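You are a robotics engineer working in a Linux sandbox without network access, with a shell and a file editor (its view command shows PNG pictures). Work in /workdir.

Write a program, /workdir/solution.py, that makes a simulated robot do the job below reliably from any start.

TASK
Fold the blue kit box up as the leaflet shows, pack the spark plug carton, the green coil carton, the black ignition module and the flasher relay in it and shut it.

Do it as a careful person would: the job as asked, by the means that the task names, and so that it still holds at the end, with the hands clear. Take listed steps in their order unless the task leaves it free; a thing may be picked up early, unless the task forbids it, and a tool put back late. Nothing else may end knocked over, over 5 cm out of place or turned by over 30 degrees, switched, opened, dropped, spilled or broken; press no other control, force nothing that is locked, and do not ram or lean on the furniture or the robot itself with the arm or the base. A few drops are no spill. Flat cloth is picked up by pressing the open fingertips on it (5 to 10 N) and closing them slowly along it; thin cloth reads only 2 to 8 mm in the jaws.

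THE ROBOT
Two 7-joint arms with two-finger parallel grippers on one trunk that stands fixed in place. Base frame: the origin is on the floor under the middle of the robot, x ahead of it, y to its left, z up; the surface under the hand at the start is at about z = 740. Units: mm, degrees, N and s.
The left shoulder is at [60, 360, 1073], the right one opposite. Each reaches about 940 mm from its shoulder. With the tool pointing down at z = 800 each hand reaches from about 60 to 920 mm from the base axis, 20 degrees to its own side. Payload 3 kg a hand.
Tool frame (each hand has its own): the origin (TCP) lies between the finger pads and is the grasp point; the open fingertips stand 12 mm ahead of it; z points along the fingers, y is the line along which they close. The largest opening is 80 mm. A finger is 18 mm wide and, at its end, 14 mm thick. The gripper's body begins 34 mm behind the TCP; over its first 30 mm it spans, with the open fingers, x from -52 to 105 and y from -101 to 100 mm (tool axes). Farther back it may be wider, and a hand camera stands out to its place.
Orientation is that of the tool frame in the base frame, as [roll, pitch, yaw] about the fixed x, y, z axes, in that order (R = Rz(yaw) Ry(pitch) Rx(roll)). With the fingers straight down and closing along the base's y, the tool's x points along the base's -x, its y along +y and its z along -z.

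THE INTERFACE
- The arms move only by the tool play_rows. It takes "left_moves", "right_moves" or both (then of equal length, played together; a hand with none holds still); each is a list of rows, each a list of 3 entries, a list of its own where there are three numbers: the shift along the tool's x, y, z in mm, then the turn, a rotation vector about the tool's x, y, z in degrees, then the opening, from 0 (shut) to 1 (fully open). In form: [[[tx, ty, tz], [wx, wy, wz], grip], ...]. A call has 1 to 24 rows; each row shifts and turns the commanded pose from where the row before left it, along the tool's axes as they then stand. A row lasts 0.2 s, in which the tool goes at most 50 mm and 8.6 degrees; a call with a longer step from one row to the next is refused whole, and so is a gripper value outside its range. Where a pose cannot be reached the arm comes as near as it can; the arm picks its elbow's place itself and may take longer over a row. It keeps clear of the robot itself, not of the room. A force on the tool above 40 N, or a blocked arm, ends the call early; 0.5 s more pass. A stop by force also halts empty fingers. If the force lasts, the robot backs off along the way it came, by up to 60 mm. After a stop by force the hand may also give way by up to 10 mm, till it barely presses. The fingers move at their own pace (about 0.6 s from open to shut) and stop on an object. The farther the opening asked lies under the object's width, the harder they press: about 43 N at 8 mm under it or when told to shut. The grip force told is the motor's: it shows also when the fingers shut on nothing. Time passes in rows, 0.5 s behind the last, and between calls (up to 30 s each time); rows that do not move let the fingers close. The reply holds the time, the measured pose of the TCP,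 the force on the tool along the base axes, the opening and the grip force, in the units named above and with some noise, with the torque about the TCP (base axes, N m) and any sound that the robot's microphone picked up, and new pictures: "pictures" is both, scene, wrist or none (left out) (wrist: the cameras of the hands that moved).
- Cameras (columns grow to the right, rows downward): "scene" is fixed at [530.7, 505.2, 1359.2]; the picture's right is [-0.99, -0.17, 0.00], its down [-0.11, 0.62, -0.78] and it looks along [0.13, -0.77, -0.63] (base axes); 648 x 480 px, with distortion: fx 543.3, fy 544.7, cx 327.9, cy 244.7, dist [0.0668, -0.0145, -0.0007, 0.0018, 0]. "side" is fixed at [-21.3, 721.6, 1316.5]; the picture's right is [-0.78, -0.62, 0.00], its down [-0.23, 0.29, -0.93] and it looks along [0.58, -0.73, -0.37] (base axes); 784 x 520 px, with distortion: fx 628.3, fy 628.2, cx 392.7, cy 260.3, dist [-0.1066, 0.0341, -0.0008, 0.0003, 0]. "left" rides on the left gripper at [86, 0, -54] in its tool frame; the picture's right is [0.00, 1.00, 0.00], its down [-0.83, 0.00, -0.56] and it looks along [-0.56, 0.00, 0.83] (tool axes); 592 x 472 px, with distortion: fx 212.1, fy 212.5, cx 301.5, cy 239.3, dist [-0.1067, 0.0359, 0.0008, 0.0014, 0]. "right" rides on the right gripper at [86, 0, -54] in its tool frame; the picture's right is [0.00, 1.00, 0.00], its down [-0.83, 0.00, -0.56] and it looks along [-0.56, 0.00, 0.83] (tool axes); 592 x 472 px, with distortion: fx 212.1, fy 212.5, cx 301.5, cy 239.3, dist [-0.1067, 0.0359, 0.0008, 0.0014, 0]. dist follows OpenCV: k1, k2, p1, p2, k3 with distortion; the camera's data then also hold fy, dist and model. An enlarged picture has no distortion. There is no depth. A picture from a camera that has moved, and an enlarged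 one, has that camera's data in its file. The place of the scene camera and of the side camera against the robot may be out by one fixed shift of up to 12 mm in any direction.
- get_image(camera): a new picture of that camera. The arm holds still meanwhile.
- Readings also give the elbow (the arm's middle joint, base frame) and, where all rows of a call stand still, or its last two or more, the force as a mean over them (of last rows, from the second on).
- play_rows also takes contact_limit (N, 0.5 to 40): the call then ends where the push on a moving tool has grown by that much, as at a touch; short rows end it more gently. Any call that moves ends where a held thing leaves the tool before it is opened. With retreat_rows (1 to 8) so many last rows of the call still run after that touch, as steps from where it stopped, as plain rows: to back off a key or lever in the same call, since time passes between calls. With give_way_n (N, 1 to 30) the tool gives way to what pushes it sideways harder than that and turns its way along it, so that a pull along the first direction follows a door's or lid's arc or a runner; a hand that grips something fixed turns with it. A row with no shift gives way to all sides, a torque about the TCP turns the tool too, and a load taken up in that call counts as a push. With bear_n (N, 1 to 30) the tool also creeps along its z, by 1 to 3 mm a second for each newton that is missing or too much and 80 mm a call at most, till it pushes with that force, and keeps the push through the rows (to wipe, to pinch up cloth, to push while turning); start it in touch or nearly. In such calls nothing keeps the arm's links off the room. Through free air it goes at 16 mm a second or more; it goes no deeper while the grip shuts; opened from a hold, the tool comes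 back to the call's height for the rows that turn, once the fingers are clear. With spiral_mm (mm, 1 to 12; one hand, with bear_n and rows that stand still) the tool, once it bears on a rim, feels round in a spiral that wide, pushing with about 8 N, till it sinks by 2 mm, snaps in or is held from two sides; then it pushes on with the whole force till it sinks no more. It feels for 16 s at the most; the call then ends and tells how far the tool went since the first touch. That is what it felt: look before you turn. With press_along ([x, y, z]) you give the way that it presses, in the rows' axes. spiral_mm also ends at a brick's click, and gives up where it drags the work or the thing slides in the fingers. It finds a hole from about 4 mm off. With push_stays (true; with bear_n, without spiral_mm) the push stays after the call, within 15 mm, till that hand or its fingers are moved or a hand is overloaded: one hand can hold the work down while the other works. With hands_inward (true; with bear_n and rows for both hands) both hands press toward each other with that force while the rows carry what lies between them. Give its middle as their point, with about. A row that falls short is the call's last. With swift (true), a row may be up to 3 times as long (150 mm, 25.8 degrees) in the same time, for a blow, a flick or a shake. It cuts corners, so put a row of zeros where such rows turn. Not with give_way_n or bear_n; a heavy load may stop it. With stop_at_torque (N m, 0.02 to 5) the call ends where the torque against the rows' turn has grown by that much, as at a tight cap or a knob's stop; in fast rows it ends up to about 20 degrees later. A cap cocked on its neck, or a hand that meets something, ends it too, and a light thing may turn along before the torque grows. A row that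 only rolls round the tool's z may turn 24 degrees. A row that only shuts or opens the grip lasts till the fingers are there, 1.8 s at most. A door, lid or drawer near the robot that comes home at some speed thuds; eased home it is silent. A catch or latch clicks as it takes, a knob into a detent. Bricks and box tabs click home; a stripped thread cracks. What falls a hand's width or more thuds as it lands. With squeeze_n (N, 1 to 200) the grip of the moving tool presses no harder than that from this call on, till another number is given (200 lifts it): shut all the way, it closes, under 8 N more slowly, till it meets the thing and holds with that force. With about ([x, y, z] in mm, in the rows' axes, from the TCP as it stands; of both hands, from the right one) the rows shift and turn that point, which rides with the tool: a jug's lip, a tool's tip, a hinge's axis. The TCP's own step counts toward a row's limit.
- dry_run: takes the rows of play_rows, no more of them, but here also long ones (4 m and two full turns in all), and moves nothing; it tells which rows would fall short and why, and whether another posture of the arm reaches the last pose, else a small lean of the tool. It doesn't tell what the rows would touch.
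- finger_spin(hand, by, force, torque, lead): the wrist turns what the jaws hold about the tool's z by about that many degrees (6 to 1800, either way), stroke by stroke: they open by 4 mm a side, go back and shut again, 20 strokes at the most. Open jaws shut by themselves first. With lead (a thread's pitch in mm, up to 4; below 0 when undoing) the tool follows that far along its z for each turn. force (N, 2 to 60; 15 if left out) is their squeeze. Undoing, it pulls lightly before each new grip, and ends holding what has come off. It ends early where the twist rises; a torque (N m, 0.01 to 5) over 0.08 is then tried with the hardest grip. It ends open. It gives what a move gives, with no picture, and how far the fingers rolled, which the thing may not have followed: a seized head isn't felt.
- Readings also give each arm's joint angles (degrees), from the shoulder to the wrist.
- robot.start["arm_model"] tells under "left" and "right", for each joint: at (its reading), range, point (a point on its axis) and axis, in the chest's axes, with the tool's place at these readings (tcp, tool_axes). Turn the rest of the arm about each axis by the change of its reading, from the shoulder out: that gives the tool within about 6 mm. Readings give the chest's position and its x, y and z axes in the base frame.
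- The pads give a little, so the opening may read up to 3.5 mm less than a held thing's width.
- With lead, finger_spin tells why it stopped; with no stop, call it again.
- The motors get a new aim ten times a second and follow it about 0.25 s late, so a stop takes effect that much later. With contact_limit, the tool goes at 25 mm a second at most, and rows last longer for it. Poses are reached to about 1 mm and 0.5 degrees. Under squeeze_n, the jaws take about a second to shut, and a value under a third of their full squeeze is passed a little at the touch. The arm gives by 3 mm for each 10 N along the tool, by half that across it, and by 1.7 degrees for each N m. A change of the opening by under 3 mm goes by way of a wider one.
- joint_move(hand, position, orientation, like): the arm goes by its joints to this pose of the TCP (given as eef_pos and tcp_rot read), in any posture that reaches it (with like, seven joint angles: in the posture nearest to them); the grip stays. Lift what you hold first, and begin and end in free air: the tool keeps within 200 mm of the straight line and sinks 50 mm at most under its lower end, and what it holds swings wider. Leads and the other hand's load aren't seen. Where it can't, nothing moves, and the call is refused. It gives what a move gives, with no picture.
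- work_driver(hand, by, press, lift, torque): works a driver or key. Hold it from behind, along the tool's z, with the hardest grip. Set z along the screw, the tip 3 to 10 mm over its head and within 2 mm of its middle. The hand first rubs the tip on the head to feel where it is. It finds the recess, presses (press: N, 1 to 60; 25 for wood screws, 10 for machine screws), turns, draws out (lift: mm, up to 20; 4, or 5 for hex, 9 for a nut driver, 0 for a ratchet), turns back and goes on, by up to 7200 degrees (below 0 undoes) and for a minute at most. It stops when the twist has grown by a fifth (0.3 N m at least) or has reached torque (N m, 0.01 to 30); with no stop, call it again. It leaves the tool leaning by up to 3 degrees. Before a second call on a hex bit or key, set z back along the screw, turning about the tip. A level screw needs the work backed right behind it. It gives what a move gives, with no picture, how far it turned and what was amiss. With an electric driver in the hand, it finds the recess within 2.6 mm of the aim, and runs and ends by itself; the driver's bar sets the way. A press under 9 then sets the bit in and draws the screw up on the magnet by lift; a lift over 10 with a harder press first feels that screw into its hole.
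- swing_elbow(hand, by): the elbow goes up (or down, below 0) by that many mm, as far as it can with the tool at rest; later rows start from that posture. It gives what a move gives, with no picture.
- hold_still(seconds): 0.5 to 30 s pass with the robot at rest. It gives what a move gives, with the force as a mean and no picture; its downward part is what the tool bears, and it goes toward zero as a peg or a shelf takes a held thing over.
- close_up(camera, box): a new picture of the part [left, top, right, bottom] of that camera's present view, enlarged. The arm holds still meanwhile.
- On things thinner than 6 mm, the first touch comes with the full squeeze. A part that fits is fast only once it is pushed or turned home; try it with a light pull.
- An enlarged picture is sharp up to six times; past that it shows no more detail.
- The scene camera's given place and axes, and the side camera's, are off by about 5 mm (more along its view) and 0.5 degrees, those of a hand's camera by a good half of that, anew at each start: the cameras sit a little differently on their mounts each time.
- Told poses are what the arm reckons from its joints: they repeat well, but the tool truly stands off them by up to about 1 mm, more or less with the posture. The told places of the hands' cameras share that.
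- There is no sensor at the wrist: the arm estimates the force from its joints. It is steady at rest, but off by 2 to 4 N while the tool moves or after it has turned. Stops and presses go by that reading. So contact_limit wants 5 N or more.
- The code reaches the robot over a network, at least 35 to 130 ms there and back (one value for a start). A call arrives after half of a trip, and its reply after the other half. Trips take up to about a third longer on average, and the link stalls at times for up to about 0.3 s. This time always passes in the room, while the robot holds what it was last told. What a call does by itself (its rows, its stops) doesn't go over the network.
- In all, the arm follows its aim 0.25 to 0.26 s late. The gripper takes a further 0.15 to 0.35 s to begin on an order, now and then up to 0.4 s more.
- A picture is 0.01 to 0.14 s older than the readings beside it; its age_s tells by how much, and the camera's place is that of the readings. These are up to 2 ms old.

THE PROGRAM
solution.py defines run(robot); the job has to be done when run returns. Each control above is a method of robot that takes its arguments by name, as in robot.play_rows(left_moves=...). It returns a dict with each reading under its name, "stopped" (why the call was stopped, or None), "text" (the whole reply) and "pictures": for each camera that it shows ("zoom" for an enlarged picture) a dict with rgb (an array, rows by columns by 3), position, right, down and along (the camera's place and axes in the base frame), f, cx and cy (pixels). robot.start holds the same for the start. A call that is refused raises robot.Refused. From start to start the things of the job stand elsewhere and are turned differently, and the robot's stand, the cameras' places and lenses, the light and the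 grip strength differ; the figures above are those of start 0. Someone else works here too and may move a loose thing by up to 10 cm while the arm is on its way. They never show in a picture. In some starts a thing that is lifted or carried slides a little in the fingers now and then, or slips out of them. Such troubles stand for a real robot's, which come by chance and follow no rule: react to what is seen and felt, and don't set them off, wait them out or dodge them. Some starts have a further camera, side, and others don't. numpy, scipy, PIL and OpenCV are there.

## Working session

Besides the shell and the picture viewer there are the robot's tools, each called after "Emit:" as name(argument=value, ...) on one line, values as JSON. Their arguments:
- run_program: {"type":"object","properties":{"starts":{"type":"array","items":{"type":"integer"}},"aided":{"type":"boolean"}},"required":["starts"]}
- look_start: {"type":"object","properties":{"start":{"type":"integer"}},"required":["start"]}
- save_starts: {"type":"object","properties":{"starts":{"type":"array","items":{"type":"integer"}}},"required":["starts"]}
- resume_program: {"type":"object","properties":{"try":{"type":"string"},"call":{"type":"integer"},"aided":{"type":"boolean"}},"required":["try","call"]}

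Start 0 reads:
t: 0.0
left_eef_pos: [613.8, 44.4, 1067.9]
left_tcp_rot: [-180.0, 0.0, 180.0]
left_ft_force: [0.0, 0.0, 0.0]
left_moment: [0.0, 0.0, 0.0]
left_width: 80.0
left_finger_force: 0.0
left_joint angles: [26.1, 15.8, 4.0, 98.1, -1.2, 66.2, 30.4]
left_elbow: [205.8, 282.1, 1355.0]
right_eef_pos: [489.4, -405.7, 984.1]
right_tcp_rot: [-180.0, 0.0, 180.0]
right_ft_force: [0.0, 0.0, 0.0]
right_moment: [0.0, 0.0, 0.0]
right_width: 80.0
right_finger_force: 0.1
right_joint angles: [-7.4, -12.7, 1.3, 146.9, 0.4, 45.8, -6.4]
right_elbow: [71.0, -360.2, 1399.0]
chest position: [-0.1, -0.0, 1073.1]
chest axes: [[1.0, 0.0, 0.0], [0.0, 1.0, 0.0], [0.0, 0.0, 1.0]]
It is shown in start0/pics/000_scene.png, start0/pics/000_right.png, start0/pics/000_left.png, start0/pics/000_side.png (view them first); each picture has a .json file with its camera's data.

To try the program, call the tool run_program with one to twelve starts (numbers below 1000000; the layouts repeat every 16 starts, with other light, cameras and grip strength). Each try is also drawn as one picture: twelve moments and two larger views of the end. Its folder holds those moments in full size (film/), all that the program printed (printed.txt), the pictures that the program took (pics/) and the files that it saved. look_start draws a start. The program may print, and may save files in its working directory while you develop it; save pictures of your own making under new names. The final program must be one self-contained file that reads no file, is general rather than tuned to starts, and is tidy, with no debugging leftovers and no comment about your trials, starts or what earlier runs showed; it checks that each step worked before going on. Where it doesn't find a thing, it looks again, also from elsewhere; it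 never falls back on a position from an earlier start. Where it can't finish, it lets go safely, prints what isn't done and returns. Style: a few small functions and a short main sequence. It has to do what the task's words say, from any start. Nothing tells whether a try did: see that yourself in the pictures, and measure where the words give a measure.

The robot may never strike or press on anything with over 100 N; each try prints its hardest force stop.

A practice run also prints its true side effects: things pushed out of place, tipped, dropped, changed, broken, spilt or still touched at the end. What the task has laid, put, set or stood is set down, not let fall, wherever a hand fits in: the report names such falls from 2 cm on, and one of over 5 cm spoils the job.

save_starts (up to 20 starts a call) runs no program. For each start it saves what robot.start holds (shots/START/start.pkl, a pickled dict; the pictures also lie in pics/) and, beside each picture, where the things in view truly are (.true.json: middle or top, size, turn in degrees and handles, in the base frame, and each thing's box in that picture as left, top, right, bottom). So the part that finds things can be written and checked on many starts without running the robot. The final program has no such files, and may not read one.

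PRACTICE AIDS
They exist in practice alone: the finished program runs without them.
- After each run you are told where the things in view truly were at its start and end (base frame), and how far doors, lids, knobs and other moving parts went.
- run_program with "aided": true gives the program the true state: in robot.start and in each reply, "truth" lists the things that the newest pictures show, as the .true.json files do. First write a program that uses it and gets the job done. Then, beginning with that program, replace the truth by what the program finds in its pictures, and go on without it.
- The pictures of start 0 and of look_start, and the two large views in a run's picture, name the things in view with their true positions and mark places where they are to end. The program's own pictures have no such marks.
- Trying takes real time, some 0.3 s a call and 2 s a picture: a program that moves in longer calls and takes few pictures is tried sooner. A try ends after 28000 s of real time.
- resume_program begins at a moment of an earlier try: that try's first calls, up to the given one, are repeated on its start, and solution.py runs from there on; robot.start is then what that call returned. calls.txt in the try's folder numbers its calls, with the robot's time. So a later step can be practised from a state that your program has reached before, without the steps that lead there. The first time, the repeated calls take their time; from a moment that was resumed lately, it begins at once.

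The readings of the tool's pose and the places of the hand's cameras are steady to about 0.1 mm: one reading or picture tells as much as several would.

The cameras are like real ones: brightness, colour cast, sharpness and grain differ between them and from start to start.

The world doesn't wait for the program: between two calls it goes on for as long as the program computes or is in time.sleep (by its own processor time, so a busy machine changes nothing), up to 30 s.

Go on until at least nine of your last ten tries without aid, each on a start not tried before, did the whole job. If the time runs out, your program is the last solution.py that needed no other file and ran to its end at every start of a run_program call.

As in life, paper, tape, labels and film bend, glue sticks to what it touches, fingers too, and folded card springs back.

```bash
cd /workdir; ls -laR . | head -50; cat start0/pics/*.json; nproc; free -g; python3 -c "import cv2, numpy, scipy; print(cv2.__version__, numpy.__version__, scipy.__version__)"
```

```text
.:
total 16
drwxr-xr-x  4 agent agent 4096 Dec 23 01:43 .
drwxr-xr-x 22 root  root  4096 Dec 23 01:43 ..
drwxr-xr-x  2 agent agent 4096 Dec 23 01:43 pics
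drwxr-xr-x  3 agent agent 4096 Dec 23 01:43 start0

./pics:
total 8
drwxr-xr-x 2 agent agent 4096 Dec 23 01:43 .
drwxr-xr-x 4 agent agent 4096 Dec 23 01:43 ..

./start0:
total 12
drwxr-xr-x 3 agent agent 4096 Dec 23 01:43 .
drwxr-xr-x 4 agent agent 4096 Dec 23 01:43 ..
drwxr-xr-x 2 agent agent 4096 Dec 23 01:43 pics

./start0/pics:
total 1740
drwxr-xr-x 2 agent agent   4096 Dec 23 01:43 .
drwxr-xr-x 3 agent agent   4096 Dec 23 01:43 ..
-rw-r--r-- 1 agent agent    271 Jan  1  1970 000_left.json
-rw-r--r-- 1 agent agent 346531 Jan  1  1970 000_left.png
-rw-r--r-- 1 agent agent    273 Jan  1  1970 000_right.json
-rw-r--r-- 1 agent agent 344725 Jan  1  1970 000_right.png
-rw-r--r-- 1 agent agent    275 Jan  1  1970 000_scene.json
-rw-r--r-- 1 agent agent 481103 Jan  1  1970 000_scene.png
-rw-r--r-- 1 agent agent    273 Jan  1  1970 000_side.json
-rw-r--r-- 1 agent agent 576107 Jan  1  1970 000_side.png
{"position": [527.7, 44.9, 1122.6], "right": [0.0007, 1.0, -0.0013], "down": [0.8276, 0.0002, 0.5613], "along": [0.5613, -0.0014, -0.8276], "f": 212.1, "cx": 301.5, "cy": 239.3, "fy": 212.5, "dist": [-0.1067, 0.0359, 0.0008, 0.0014, 0], "model": "radial", "age_s": 0.044}{"position": [402.5, -406.5, 1038.7], "right": [0.001, 1.0, -0.0013], "down": [0.8277, -0.0001, 0.5612], "along": [0.5612, -0.0017, -0.8277], "f": 212.1, "cx": 301.5, "cy": 239.3, "fy": 212.5, "dist": [-0.1067, 0.0359, 0.0008, 0.0014, 0], "model": "radial", "age_s": 0.036}{"position": [530.7, 505.2, 1359.2], "right": [-0.9855, -0.1696, 0.0], "down": [-0.1067, 0.6199, -0.7774], "along": [0.1319, -0.7661, -0.629], "f": 543.3, "cx": 327.9, "cy": 244.7, "fy": 544.7, "dist": [0.0668, -0.0145, -0.0007, 0.0018, 0], "model": "radial", "age_s": 0.017}{"position": [-21.3, 721.6, 1316.5], "right": [-0.7834, -0.6215, 0.0],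 "down": [-0.2284, 0.2879, -0.93], "along": [0.578, -0.7286, -0.3674], "f": 628.3, "cx": 392.7, "cy": 260.3, "fy": 628.2, "dist": [-0.1066, 0.0341, -0.0008, 0.0003, 0], "model": "radial", "age_s": 0.035}2
               total        used        free      shared  buff/cache   available
Mem:               3           0           3           0           0           3
Swap:              0           0           0
4.12.0 2.3.5 1.16.1
```

View /workdir/start0/pics/000_scene.png

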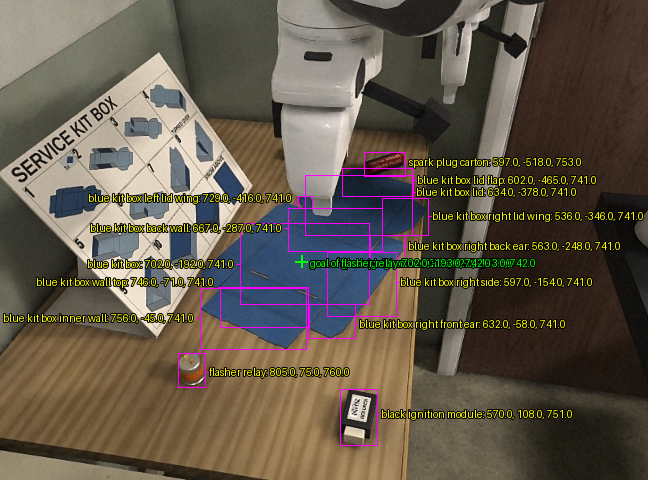

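View /workdir/start0/pics/000_right.png

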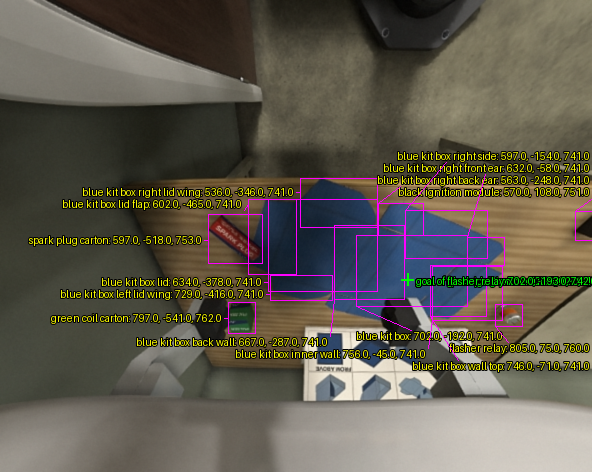

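View /workdir/start0/pics/000_left.png

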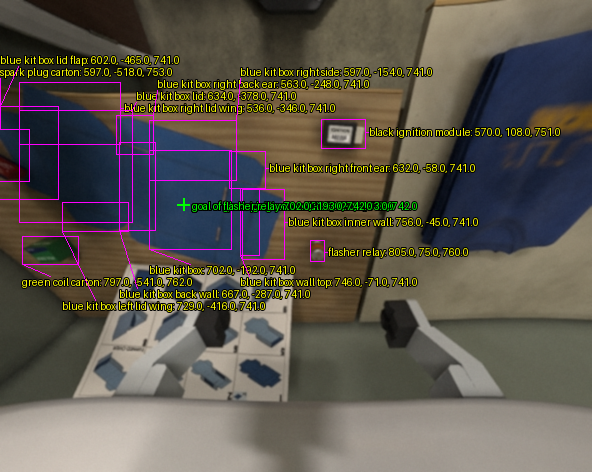

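View /workdir/start0/pics/000_side.png

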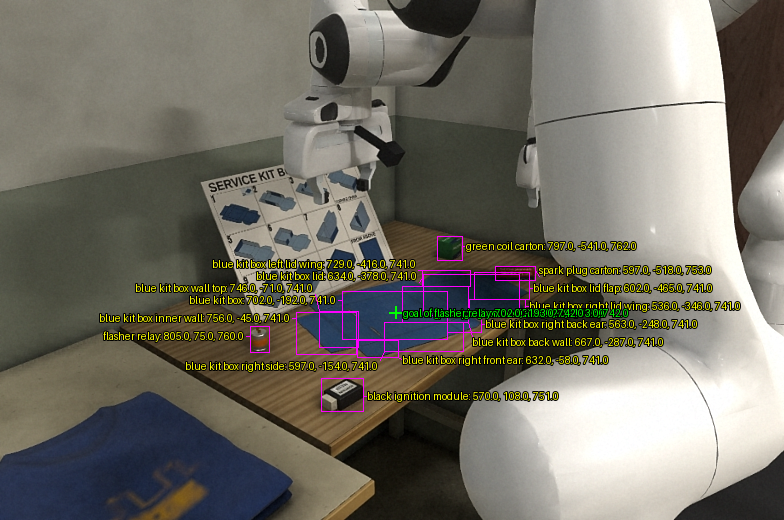

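Emit:
save_starts(starts=[0,1,2,3,4,5,6,7,8,9,10,11,12,13,14,15])

```text
shots/0: start.pkl, pics/000_scene.true.json, pics/000_right.true.json, pics/000_left.true.json, pics/000_side.true.json
shots/1: start.pkl, pics/000_scene.true.json, pics/000_right.true.json, pics/000_left.true.json, pics/000_side.true.json
shots/2: start.pkl, pics/000_scene.true.json, pics/000_right.true.json, pics/000_left.true.json, pics/000_side.true.json
shots/3: start.pkl, pics/000_scene.true.json, pics/000_right.true.json, pics/000_left.true.json, pics/000_side.true.json
shots/4: start.pkl, pics/000_scene.true.json, pics/000_right.true.json, pics/000_left.true.json, pics/000_side.true.json
shots/5: start.pkl, pics/000_scene.true.json, pics/000_right.true.json, pics/000_left.true.json, pics/000_side.true.json
shots/6: start.pkl, pics/000_scene.true.json, pics/000_right.true.json, pics/000_left.true.json, pics/000_side.true.json
shots/7: start.pkl, pics/000_scene.true.json, pics/000_right.true.json, pics/000_left.true.json, pics/000_side.true.json
shots/8: start.pkl, pics/000_scene.true.json, pics/000_right.true.json, pics/000_left.true.json, pics/000_side.true.json
shots/9: start.pkl, pics/000_scene.true.json, pics/000_right.true.json, pics/000_left.true.json, pics/000_side.true.json
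shots/10: start.pkl, pics/000_scene.true.json, pics/000_right.true.json, pics/000_left.true.json, pics/000_side.true.json
shots/11: start.pkl, pics/000_scene.true.json, pics/000_right.true.json, pics/000_left.true.json, pics/000_side.true.json
shots/12: start.pkl, pics/000_scene.true.json, pics/000_right.true.json, pics/000_left.true.json, pics/000_side.true.json
shots/13: start.pkl, pics/000_scene.true.json, pics/000_right.true.json, pics/000_left.true.json, pics/000_side.true.json
shots/14: start.pkl, pics/000_scene.true.json, pics/000_right.true.json, pics/000_left.true.json, pics/000_side.true.json
shots/15: start.pkl, pics/000_scene.true.json, pics/000_right.true.json, pics/000_left.true.json, pics/000_side.true.json
```

```bash
cd /workdir; ls shots/0 shots/0/pics; python3 -c "
import json,pickle
d=json.load(open('shots/0/pics/000_right.true.json'))
print(type(d))
if isinstance(d,dict):
    for k,v in d.items():
        if isinstance(v,list):
            print(k)
            for x in v: print('  ',x)
        else: print(k,v)
else:
    for x in d: print(x)
s=pickle.load(open('shots/0/start.pkl','rb'))
for k,v in s.items():
    if k!='pictures': print(k,':',v)
for k,v in s['pictures'].items(): print(k,{a:b for a,b in v.items() if a!='rgb'})
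"
```

```text
shots/0:
pics
start.pkl

shots/0/pics:
000_left.json
000_left.png
000_left.true.json
000_right.json
000_right.png
000_right.true.json
000_scene.json
000_scene.png
000_scene.true.json
000_side.json
000_side.png
000_side.true.json
<class 'dict'>
time_s 0.0
things
   {'name': 'blue kit box', 'centre': [702.0, -192.0, 741.0], 'size': [172.0, 149.0, 2.0], 'yaw': 160.0, 'tilt': 0, 'foot_top_z': [740.0, 742.0], 'box': [356, 235, 467, 306]}
   {'name': 'spark plug carton', 'centre': [597.0, -518.0, 753.0], 'size': [88.0, 24.0, 24.0], 'yaw': 42.0, 'tilt': 2, 'foot_top_z': [740.0, 766.0], 'box': [208, 214, 262, 263]}
   {'name': 'blue kit box inside', 'top': [702.0, -193.0, 742.0], 'size': [146.0, 116.0], 'yaw': 160.0}
   {'name': 'green coil carton', 'centre': [797.0, -541.0, 762.0], 'size': [45.0, 45.0, 45.0], 'yaw': -87.0, 'tilt': 0, 'foot_top_z': [740.0, 785.0], 'box': [228, 302, 255, 333]}
   {'name': 'black ignition module', 'centre': [570.0, 108.0, 751.0], 'size': [64.0, 38.0, 23.0], 'yaw': 87.0, 'tilt': 0, 'foot_top_z': [740.0, 763.0], 'box': [575, 211, 648, 240]}
   {'name': 'flasher relay', 'centre': [805.0, 75.0, 760.0], 'size': [32.0, 32.0, 41.0], 'yaw': -27.0, 'tilt': 0, 'foot_top_z': [740.0, 781.0], 'box': [495, 304, 522, 326]}
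   {'name': 'blue kit box right lid wing', 'centre': [536.0, -346.0, 741.0], 'handles': [[516.0, -352.0, 741.0]], 'moves': 'turns', 'axis': [0.34, 0.94, 0.0], 'pivot': [557.0, -350.0, 741.0], 'now': 0.0, 'shut_open': [90.0, 0.0], 'box': [300, 178, 377, 227]}
   {'name': 'blue kit box lid flap', 'centre': [602.0, -465.0, 741.0], 'handles': [[597.0, -479.0, 741.0]], 'moves': 'turns', 'axis': [-0.94, 0.34, 0.0], 'pivot': [610.0, -444.0, 741.0], 'now': -0.0, 'shut_open': [90.0, 0.0], 'box': [248, 199, 296, 274]}
   {'name': 'blue kit box lid', 'centre': [634.0, -378.0, 741.0], 'moves': 'turns', 'axis': [-0.94, 0.34, 0.0], 'pivot': [659.0, -311.0, 741.0], 'now': -0.0, 'shut_open': [90.0, 0.0], 'box': [268, 199, 377, 291]}
   {'name': 'blue kit box right back ear', 'centre': [563.0, -248.0, 741.0], 'handles': [[559.0, -269.0, 741.0]], 'moves': 'turns', 'axis': [-0.94, 0.34, 0.0], 'pivot': [572.0, -221.0, 741.0], 'now': 0.0, 'shut_open': [90.0, 0.0], 'box': [378, 203, 423, 235]}
   {'name': 'blue kit box back wall', 'centre': [667.0, -287.0, 741.0], 'moves': 'turns', 'axis': [-0.94, 0.34, 0.0], 'pivot': [676.0, -262.0, 741.0], 'now': -0.0, 'shut_open': [90.0, 0.0], 'box': [334, 225, 404, 299]}
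   {'name': 'blue kit box left lid wing', 'centre': [729.0, -416.0, 741.0], 'handles': [[741.0, -434.0, 741.0]], 'moves': 'turns', 'axis': [-0.34, -0.94, 0.0], 'pivot': [711.0, -407.0, 741.0], 'now': 0.0, 'shut_open': [90.0, 0.0], 'box': [270, 275, 332, 300]}
   {'name': 'blue kit box right front ear', 'centre': [632.0, -58.0, 741.0], 'handles': [[644.0, -39.0, 741.0]], 'moves': 'turns', 'axis': [0.94, -0.34, 0.0], 'pivot': [621.0, -86.0, 741.0], 'now': -0.0, 'shut_open': [90.0, 0.0], 'box': [467, 237, 504, 265]}
   {'name': 'blue kit box right side', 'centre': [597.0, -154.0, 741.0], 'moves': 'turns', 'axis': [0.34, 0.94, 0.0], 'pivot': [621.0, -163.0, 741.0], 'now': -0.0, 'shut_open': [90.0, 0.0], 'box': [405, 210, 487, 258]}
   {'name': 'blue kit box inner wall', 'centre': [756.0, -45.0, 741.0], 'handles': [[762.0, -28.0, 741.0]], 'moves': 'turns', 'axis': [0.94, -0.34, 0.0], 'pivot': [747.0, -69.0, 741.0], 'now': -0.0, 'shut_open': [90.0, 0.0], 'box': [432, 266, 502, 320]}
   {'name': 'blue kit box wall top', 'centre': [746.0, -71.0, 741.0], 'moves': 'turns', 'axis': [0.94, -0.34, 0.0], 'pivot': [746.0, -73.0, 741.0], 'now': -0.0, 'shut_open': [90.0, 0.0], 'box': [430, 265, 486, 316]}
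stopped : None
text : t: 0.0
left_eef_pos: [613.8, 44.4, 1067.9]
left_tcp_rot: [-180.0, 0.0, 180.0]
left_ft_force: [0.0, 0.0, 0.0]
left_moment: [0.0, 0.0, 0.0]
left_width: 80.0
left_finger_force: 0.0
left_joint angles: [26.1, 15.8, 4.0, 98.1, -1.2, 66.2, 30.4]
left_elbow: [205.8, 282.1, 1355.0]
right_eef_pos: [489.4, -405.7, 984.1]
right_tcp_rot: [-180.0, 0.0, 180.0]
right_ft_force: [0.0, 0.0, 0.0]
right_moment: [0.0, 0.0, 0.0]
right_width: 80.0
right_finger_force: 0.1
right_joint angles: [-7.4, -12.7, 1.3, 146.9, 0.4, 45.8, -6.4]
right_elbow: [71.0, -360.2, 1399.0]
chest position: [-0.1, -0.0, 1073.1]
chest axes: [[1.0, 0.0, 0.0], [0.0, 1.0, 0.0], [0.0, 0.0, 1.0]]
t : 0.0
left_eef_pos : [613.8, 44.4, 1067.9]
left_tcp_rot : [-180.0, 0.0, 180.0]
left_ft_force : [0.0, 0.0, 0.0]
left_moment : [0.0, 0.0, 0.0]
left_width : 80.0
left_finger_force : 0.0
left_joint angles : [26.1, 15.8, 4.0, 98.1, -1.2, 66.2, 30.4]
left_elbow : [205.8, 282.1, 1355.0]
right_eef_pos : [489.4, -405.7, 984.1]
right_tcp_rot : [-180.0, 0.0, 180.0]
right_ft_force : [0.0, 0.0, 0.0]
right_moment : [0.0, 0.0, 0.0]
right_width : 80.0
right_finger_force : 0.1
right_joint angles : [-7.4, -12.7, 1.3, 146.9, 0.4, 45.8, -6.4]
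right_elbow : [71.0, -360.2, 1399.0]
chest position : [-0.1, -0.0, 1073.1]
chest axes : [[1.0, 0.0, 0.0], [0.0, 1.0, 0.0], [0.0, 0.0, 1.0]]
arm_model : {'left': {'at': [26.13, 15.78, 3.97, 98.1, -1.17, 66.19, 30.43], 'range': [[-164.0, 164.0], [-99.0, 99.0], [-164.0, 164.0], [6.0, 174.0], [-164.0, 164.0], [-33.0, 179.0], [-209.0, 119.0]], 'point': [[60.0, 360.0, 0.0], [60.0, 360.0, 0.0], [137.2, 322.1, 304.1], [205.7, 282.1, 281.7], [538.2, 88.8, 201.9], [538.2, 88.8, 201.9], [614.0, 44.3, 94.9]], 'axis': [[0.0, 0.0, -1.0], [0.4405, 0.8978, 0.0], [-0.2442, 0.1198, -0.9623], [0.4992, 0.8663, -0.0188], [-0.7886, 0.4633, 0.4042], [0.5065, 0.8623, -0.0001], [0.0006, -0.0002, 1.0]], 'slides': [False, False, False, False, False, False, False], 'tcp': [613.9, 44.3, -5.1], 'tool_axes': [[-1.0, 0.0, 0.0006], [0.0, 1.0, 0.0002], [-0.0006, 0.0002, -1.0]]}, 'right': {'at': [-7.36, -12.7, 1.28, 146.87, 0.39, 45.84, -6.37], 'range': [[-164.0, 164.0], [-99.0, 99.0], [-164.0, 164.0], [6.0, 174.0], [-164.0, 164.0], [-33.0, 179.0], [-209.0, 119.0]], 'point': [[60.0, -360.0, 0.0], [60.0, -360.0, 0.0], [-8.9, -351.1, 308.3], [71.1, -359.6, 326.4], [402.0, -396.0, 118.0], [402.0, -396.0, 118.0], [489.5, -405.8, 11.0]], 'axis': [[0.0, 0.0, 1.0], [0.1281, 0.9918, 0.0], [-0.2181, 0.0282, 0.9755], [0.1064, 0.9943, -0.0049], [0.7128, -0.0797, -0.6968], [0.1111, 0.9938, 0.0], [-0.0003, 0.0, -1.0]], 'slides': [False, False, False, False, False, False, False], 'tcp': [489.4, -405.8, -89.0], 'tool_axes': [[-1.0, 0.0002, 0.0003], [0.0002, 1.0, 0.0], [-0.0003, 0.0, -1.0]]}}
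scene {'position': array([ 530.7,  505.2, 1359.2]), 'right': array([-0.9855, -0.1696,  0.    ]), 'down': array([-0.1067,  0.6199, -0.7774]), 'along': array([ 0.1319, -0.7661, -0.629 ]), 'f': 543.3, 'cx': 327.9, 'cy': 244.7, 'fy': 544.7, 'dist': array([ 0.0668, -0.0145, -0.0007,  0.0018,  0.    ]), 'model': 'radial', 'age_s': 0.017}
right {'position': array([ 402.5, -406.5, 1038.7]), 'right': array([ 0.001 ,  1.    , -0.0013]), 'down': array([ 8.277e-01, -1.000e-04,  5.612e-01]), 'along': array([ 0.5612, -0.0017, -0.8277]), 'f': 212.1, 'cx': 301.5, 'cy': 239.3, 'fy': 212.5, 'dist': array([-0.1067,  0.0359,  0.0008,  0.0014,  0.    ]), 'model': 'radial', 'age_s': 0.036}
left {'position': array([ 527.7,   44.9, 1122.6]), 'right': array([ 7.0e-04,  1.0e+00, -1.3e-03]), 'down': array([8.276e-01, 2.000e-04, 5.613e-01]), 'along': array([ 0.5613, -0.0014, -0.8276]), 'f': 212.1, 'cx': 301.5, 'cy': 239.3, 'fy': 212.5, 'dist': array([-0.1067,  0.0359,  0.0008,  0.0014,  0.    ]), 'model': 'radial', 'age_s': 0.044}
side {'position': array([ -21.3,  721.6, 1316.5]), 'right': array([-0.7834, -0.6215,  0.    ]), 'down': array([-0.2284,  0.2879, -0.93  ]), 'along': array([ 0.578 , -0.7286, -0.3674]), 'f': 628.3, 'cx': 392.7, 'cy': 260.3, 'fy': 628.2, 'dist': array([-0.1066,  0.0341, -0.0008,  0.0003,  0.    ]), 'model': 'radial', 'age_s': 0.035}
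```

```bash
cd /workdir; cat > tr.py <<'E'
import json,glob,pickle
def truth(s):
    T={}
    for f in sorted(glob.glob(f'shots/{s}/pics/*.true.json')):
        for t in json.load(open(f))['things']:
            t=dict(t); t.pop('box',None); T[t['name']]=t
    return T
def start(s): return pickle.load(open(f'shots/{s}/start.pkl','rb'))
E
python3 -c "
from tr import *
for s in range(16):
    T=truth(s); st=start(s)
    print('---',s,list(st['pictures']),st['left_eef_pos'],st['right_eef_pos'],st['chest position'],st['pictures']['scene']['position'])
    for n,t in T.items():
        if 'moves' not in t: print('   ',n,t.get('centre',t.get('top')),t['size'],t['yaw'],t.get('foot_top_z'))
"
python3 -c "
from PIL import Image
for cam,name in (('scene','m_scene'),):
  for h in range(2):
    W=Image.new('RGB',(648*3,480*3))
    for i in range(8):
        W.paste(Image.open(f'/workdir/shots/{h*8+i}/pics/000_{cam}.png'),(648*(i%3),480*(i//3)))
    W.save(f'/workdir/pics/{name}{h}.png')
"
```

```text
--- 0 ['scene', 'right', 'left', 'side'] [613.8, 44.4, 1067.9] [489.4, -405.7, 984.1] [-0.1, -0.0, 1073.1] [ 530.7  505.2 1359.2]
    blue kit box [702.0, -192.0, 741.0] [172.0, 149.0, 2.0] 160.0 [740.0, 742.0]
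    spark plug carton [597.0, -518.0, 753.0] [88.0, 24.0, 24.0] 42.0 [740.0, 766.0]
    blue kit box inside [702.0, -193.0, 742.0] [146.0, 116.0] 160.0 None
    green coil carton [797.0, -541.0, 762.0] [45.0, 45.0, 45.0] -87.0 [740.0, 785.0]
    black ignition module [570.0, 108.0, 751.0] [64.0, 38.0, 23.0] 87.0 [740.0, 763.0]
    flasher relay [805.0, 75.0, 760.0] [32.0, 32.0, 41.0] -27.0 [740.0, 781.0]
--- 1 ['scene', 'right', 'left', 'side'] [666.3, 23.5, 1029.6] [470.5, -431.6, 1074.8] [0.1, 0.0, 1072.9] [ 887.6  305.7 1517.8]
    blue kit box [649.0, -156.0, 741.0] [172.0, 149.0, 2.0] -179.0 [740.0, 742.0]
    spark plug carton [729.0, -533.0, 752.0] [88.0, 24.0, 24.0] 65.0 [740.0, 764.0]
    blue kit box inside [649.0, -157.0, 742.0] [146.0, 116.0] -179.0 None
    green coil carton [733.0, -635.0, 762.0] [45.0, 45.0, 45.0] -160.0 [740.0, 785.0]
    black ignition module [587.0, 85.0, 751.0] [64.0, 38.0, 23.0] 155.0 [740.0, 763.0]
    flasher relay [665.0, 97.0, 760.0] [32.0, 32.0, 41.0] -6.0 [740.0, 781.0]
--- 2 ['scene', 'right', 'left', 'side'] [600.4, 203.5, 1048.5] [564.0, -356.8, 1049.3] [-0.0, 0.0, 1072.9] [ 935.   473.  1491.2]
    blue kit box [708.0, -23.0, 741.0] [172.0, 149.0, 2.0] -178.0 [740.0, 742.0]
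    spark plug carton [529.0, -237.0, 752.0] [88.0, 24.0, 24.0] -108.0 [740.0, 764.0]
    blue kit box inside [708.0, -24.0, 742.0] [146.0, 116.0] -178.0 None
    green coil carton [763.0, -467.0, 762.0] [45.0, 45.0, 45.0] -178.0 [740.0, 785.0]
    black ignition module [833.0, 170.0, 751.0] [64.0, 38.0, 23.0] 53.0 [740.0, 763.0]
    flasher relay [539.0, -114.0, 760.0] [32.0, 32.0, 41.0] 10.0 [740.0, 781.0]
--- 3 ['scene', 'right', 'left', 'side'] [583.8, 109.3, 1051.7] [476.4, -338.2, 1055.5] [-0.1, 0.1, 1073.0] [ 745.   333.8 1580.1]
    blue kit box [689.0, -125.0, 741.0] [172.0, 149.0, 2.0] 161.0 [740.0, 742.0]
    spark plug carton [728.0, -516.0, 752.0] [88.0, 24.0, 24.0] -90.0 [740.0, 764.0]
    blue kit box inside [688.0, -126.0, 742.0] [146.0, 116.0] 161.0 None
    green coil carton [733.0, -618.0, 762.0] [45.0, 45.0, 45.0] 147.0 [740.0, 785.0]
    black ignition module [548.0, 129.0, 751.0] [64.0, 38.0, 23.0] 132.0 [740.0, 763.0]
    flasher relay [689.0, 127.0, 760.0] [32.0, 32.0, 41.0] -75.0 [740.0, 781.0]
--- 4 ['scene', 'right', 'left', 'side'] [668.4, 193.9, 1007.9] [503.2, -301.2, 1069.3] [-0.0, -0.1, 1072.9] [ 812.3  801.8 1669.1]
    blue kit box [691.0, -102.0, 741.0] [172.0, 149.0, 2.0] 164.0 [740.0, 742.0]
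    spark plug carton [805.0, -496.0, 752.0] [88.0, 24.0, 24.0] -141.0 [740.0, 764.0]
    blue kit box inside [691.0, -103.0, 742.0] [146.0, 116.0] 164.0 None
    green coil carton [646.0, -485.0, 762.0] [45.0, 45.0, 45.0] 96.0 [740.0, 785.0]
    black ignition module [762.0, 197.0, 751.0] [64.0, 38.0, 23.0] 96.0 [740.0, 763.0]
    flasher relay [600.0, 161.0, 760.0] [32.0, 32.0, 41.0] -24.0 [740.0, 781.0]
--- 5 ['scene', 'right', 'left', 'side'] [481.8, 59.1, 1026.1] [540.2, -387.1, 1016.5] [-0.2, -0.0, 1072.7] [ 437.5  547.7 1381.1]
    blue kit box [658.0, -137.0, 741.0] [172.0, 149.0, 2.0] 171.0 [740.0, 742.0]
    spark plug carton [604.0, -473.0, 753.0] [88.0, 24.0, 24.0] -158.0 [740.0, 766.0]
    blue kit box inside [658.0, -138.0, 742.0] [146.0, 116.0] 171.0 None
    green coil carton [771.0, -486.0, 762.0] [45.0, 45.0, 45.0] -46.0 [740.0, 785.0]
    black ignition module [628.0, 179.0, 751.0] [64.0, 38.0, 23.0] 121.0 [740.0, 763.0]
    flasher relay [573.0, 81.0, 760.0] [32.0, 32.0, 41.0] -32.0 [740.0, 781.0]
--- 6 ['scene', 'right', 'left', 'side'] [408.4, 40.4, 1071.2] [465.3, -450.3, 1054.6] [0.0, 0.1, 1073.1] [ 440.1  508.8 1331.5]
    blue kit box [661.0, -204.0, 741.0] [172.0, 149.0, 2.0] 157.0 [740.0, 742.0]
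    spark plug carton [594.0, -546.0, 753.0] [88.0, 24.0, 24.0] -117.0 [740.0, 766.0]
    blue kit box inside [660.0, -205.0, 742.0] [146.0, 116.0] 157.0 None
    green coil carton [710.0, -534.0, 762.0] [45.0, 45.0, 45.0] -67.0 [740.0, 785.0]
    black ignition module [608.0, 148.0, 751.0] [64.0, 38.0, 23.0] -167.0 [740.0, 763.0]
    flasher relay [760.0, -6.0, 760.0] [32.0, 32.0, 41.0] -57.0 [740.0, 781.0]
--- 7 ['scene', 'right', 'left', 'side'] [482.2, 57.2, 1016.2] [434.5, -376.4, 1070.7] [0.0, -0.0, 1073.0] [ 949.7  402.5 1519.5]
    blue kit box [664.0, -145.0, 741.0] [172.0, 149.0, 2.0] 165.0 [740.0, 742.0]
    spark plug carton [729.0, -547.0, 752.0] [88.0, 24.0, 24.0] 150.0 [740.0, 764.0]
    blue kit box inside [664.0, -146.0, 742.0] [146.0, 116.0] 165.0 None
    green coil carton [612.0, -489.0, 762.0] [45.0, 45.0, 45.0] -21.0 [740.0, 785.0]
    black ignition module [635.0, 234.0, 751.0] [64.0, 38.0, 23.0] -114.0 [740.0, 763.0]
    flasher relay [537.0, 203.0, 760.0] [32.0, 32.0, 41.0] -53.0 [740.0, 781.0]
--- 8 ['scene', 'right', 'left', 'side'] [482.0, 49.3, 1012.9] [510.7, -370.5, 1079.1] [0.0, 0.1, 1073.0] [ 297.   424.9 1914. ]
    blue kit box [692.0, -93.0, 741.0] [172.0, 149.0, 2.0] 177.0 [740.0, 742.0]
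    spark plug carton [876.0, -511.0, 752.0] [88.0, 24.0, 24.0] -179.0 [740.0, 764.0]
    blue kit box inside [692.0, -94.0, 742.0] [146.0, 116.0] 177.0 None
    green coil carton [658.0, -501.0, 762.0] [45.0, 45.0, 45.0] -29.0 [740.0, 785.0]
    black ignition module [590.0, 140.0, 751.0] [64.0, 38.0, 23.0] 46.0 [740.0, 763.0]
    flasher relay [751.0, 150.0, 760.0] [32.0, 32.0, 41.0] 35.0 [740.0, 781.0]
--- 9 ['scene', 'right', 'left', 'side'] [585.3, 116.1, 1003.7] [438.5, -413.6, 1019.3] [0.1, 0.0, 1073.0] [ 952.4  530.6 1895. ]
    blue kit box [667.0, -218.0, 741.0] [172.0, 149.0, 2.0] -6.0 [740.0, 742.0]
    spark plug carton [727.0, -511.0, 752.0] [88.0, 24.0, 24.0] -112.0 [740.0, 764.0]
    blue kit box inside [667.0, -217.0, 742.0] [146.0, 116.0] -6.0 None
    green coil carton [570.0, -546.0, 762.0] [45.0, 45.0, 45.0] -95.0 [740.0, 785.0]
    black ignition module [673.0, 182.0, 751.0] [64.0, 38.0, 23.0] -128.0 [740.0, 763.0]
    flasher relay [547.0, 131.0, 760.0] [32.0, 32.0, 41.0] -85.0 [740.0, 781.0]
--- 10 ['scene', 'right', 'left', 'side'] [433.1, 552.5, 1073.9] [500.7, -391.5, 1018.0] [-0.0, -0.0, 1072.9] [ 190.4  511.2 1710.8]
    blue kit box [715.0, -181.0, 741.0] [172.0, 149.0, 2.0] -179.0 [740.0, 742.0]
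    spark plug carton [637.0, -544.0, 752.0] [88.0, 24.0, 24.0] -169.0 [740.0, 764.0]
    blue kit box inside [715.0, -182.0, 742.0] [146.0, 116.0] -179.0 None
    green coil carton [742.0, -517.0, 764.0] [45.0, 45.0, 45.0] -105.0 [740.0, 787.0]
    black ignition module [884.0, 132.0, 751.0] [64.0, 38.0, 23.0] 145.0 [740.0, 763.0]
    flasher relay [770.0, 39.0, 760.0] [32.0, 32.0, 41.0] -83.0 [740.0, 781.0]
    folded blue t-shirt [655.0, 442.0, 749.0] [286.0, 372.0, 20.0] -91.0 [736.0, 762.0]
--- 11 ['scene', 'right', 'left', 'side'] [596.5, 108.9, 985.4] [585.1, -339.4, 1040.0] [0.0, -0.0, 1072.9] [ 871.7  529.8 1373.5]
    blue kit box [695.0, -29.0, 741.0] [172.0, 149.0, 2.0] 164.0 [740.0, 742.0]
    spark plug carton [678.0, -525.0, 752.0] [88.0, 24.0, 24.0] -135.0 [740.0, 764.0]
    blue kit box inside [695.0, -30.0, 742.0] [146.0, 116.0] 164.0 None
    green coil carton [787.0, -440.0, 762.0] [45.0, 45.0, 45.0] -99.0 [740.0, 785.0]
    black ignition module [547.0, 184.0, 751.0] [64.0, 38.0, 23.0] 57.0 [740.0, 763.0]
    flasher relay [634.0, 169.0, 760.0] [32.0, 32.0, 41.0] 13.0 [740.0, 781.0]
--- 12 ['scene', 'right', 'left', 'side'] [664.4, 117.4, 1003.2] [459.6, -306.4, 1007.7] [-0.1, 0.0, 1073.0] [ 872.4  786.7 1685.4]
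    blue kit box [693.0, -53.0, 741.0] [172.0, 149.0, 2.0] -177.0 [740.0, 742.0]
    spark plug carton [773.0, -409.0, 752.0] [88.0, 24.0, 24.0] 55.0 [740.0, 764.0]
    blue kit box inside [693.0, -54.0, 742.0] [146.0, 116.0] -177.0 None
    green coil carton [681.0, -592.0, 762.0] [45.0, 45.0, 45.0] -145.0 [740.0, 785.0]
    black ignition module [713.0, 221.0, 751.0] [64.0, 38.0, 23.0] -13.0 [740.0, 763.0]
    flasher relay [553.0, 165.0, 760.0] [32.0, 32.0, 41.0] 101.0 [740.0, 781.0]
--- 13 ['scene', 'right', 'left', 'side'] [408.2, 41.7, 1072.7] [450.4, -354.1, 980.1] [0.1, -0.1, 1073.0] [ 477.5  531.6 1383. ]
    blue kit box [675.0, -188.0, 741.0] [172.0, 149.0, 2.0] -179.0 [740.0, 742.0]
    spark plug carton [626.0, -479.0, 754.0] [88.0, 24.0, 24.0] 3.0 [742.0, 766.0]
    blue kit box inside [675.0, -189.0, 742.0] [146.0, 116.0] -179.0 None
    green coil carton [759.0, -534.0, 762.0] [45.0, 45.0, 45.0] -13.0 [740.0, 785.0]
    black ignition module [643.0, 178.0, 751.0] [64.0, 38.0, 23.0] -38.0 [740.0, 763.0]
    flasher relay [784.0, 125.0, 760.0] [32.0, 32.0, 41.0] -126.0 [740.0, 781.0]
--- 14 ['scene', 'right', 'left', 'side'] [478.1, 80.9, 1026.0] [470.8, -380.7, 1063.5] [0.1, -0.0, 1073.0] [ 832.5  481.5 1350.5]
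    blue kit box [697.0, -172.0, 741.0] [172.0, 149.0, 2.0] -169.0 [740.0, 742.0]
    spark plug carton [553.0, -625.0, 752.0] [88.0, 24.0, 24.0] 82.0 [740.0, 764.0]
    blue kit box inside [697.0, -173.0, 742.0] [146.0, 116.0] -169.0 None
    green coil carton [656.0, -557.0, 762.0] [45.0, 45.0, 45.0] 24.0 [740.0, 785.0]
    black ignition module [686.0, 118.0, 751.0] [64.0, 38.0, 23.0] -149.0 [740.0, 763.0]
    flasher relay [606.0, 99.0, 760.0] [32.0, 32.0, 41.0] -37.0 [740.0, 781.0]
--- 15 ['scene', 'right', 'left', 'side'] [558.0, 119.2, 1046.3] [496.0, -290.5, 1067.0] [0.0, 0.0, 1073.1] [ 650.7  449.8 1530.9]
    blue kit box [672.0, -60.0, 741.0] [172.0, 149.0, 2.0] 172.0 [740.0, 742.0]
    spark plug carton [647.0, -560.0, 752.0] [88.0, 24.0, 24.0] 175.0 [740.0, 764.0]
    blue kit box inside [672.0, -61.0, 742.0] [146.0, 116.0] 172.0 None
    green coil carton [631.0, -442.0, 762.0] [45.0, 45.0, 45.0] 40.0 [740.0, 785.0]
    black ignition module [586.0, 175.0, 751.0] [64.0, 38.0, 23.0] -83.0 [740.0, 763.0]
    flasher relay [683.0, 185.0, 760.0] [32.0, 32.0, 41.0] -2.0 [740.0, 781.0]
```

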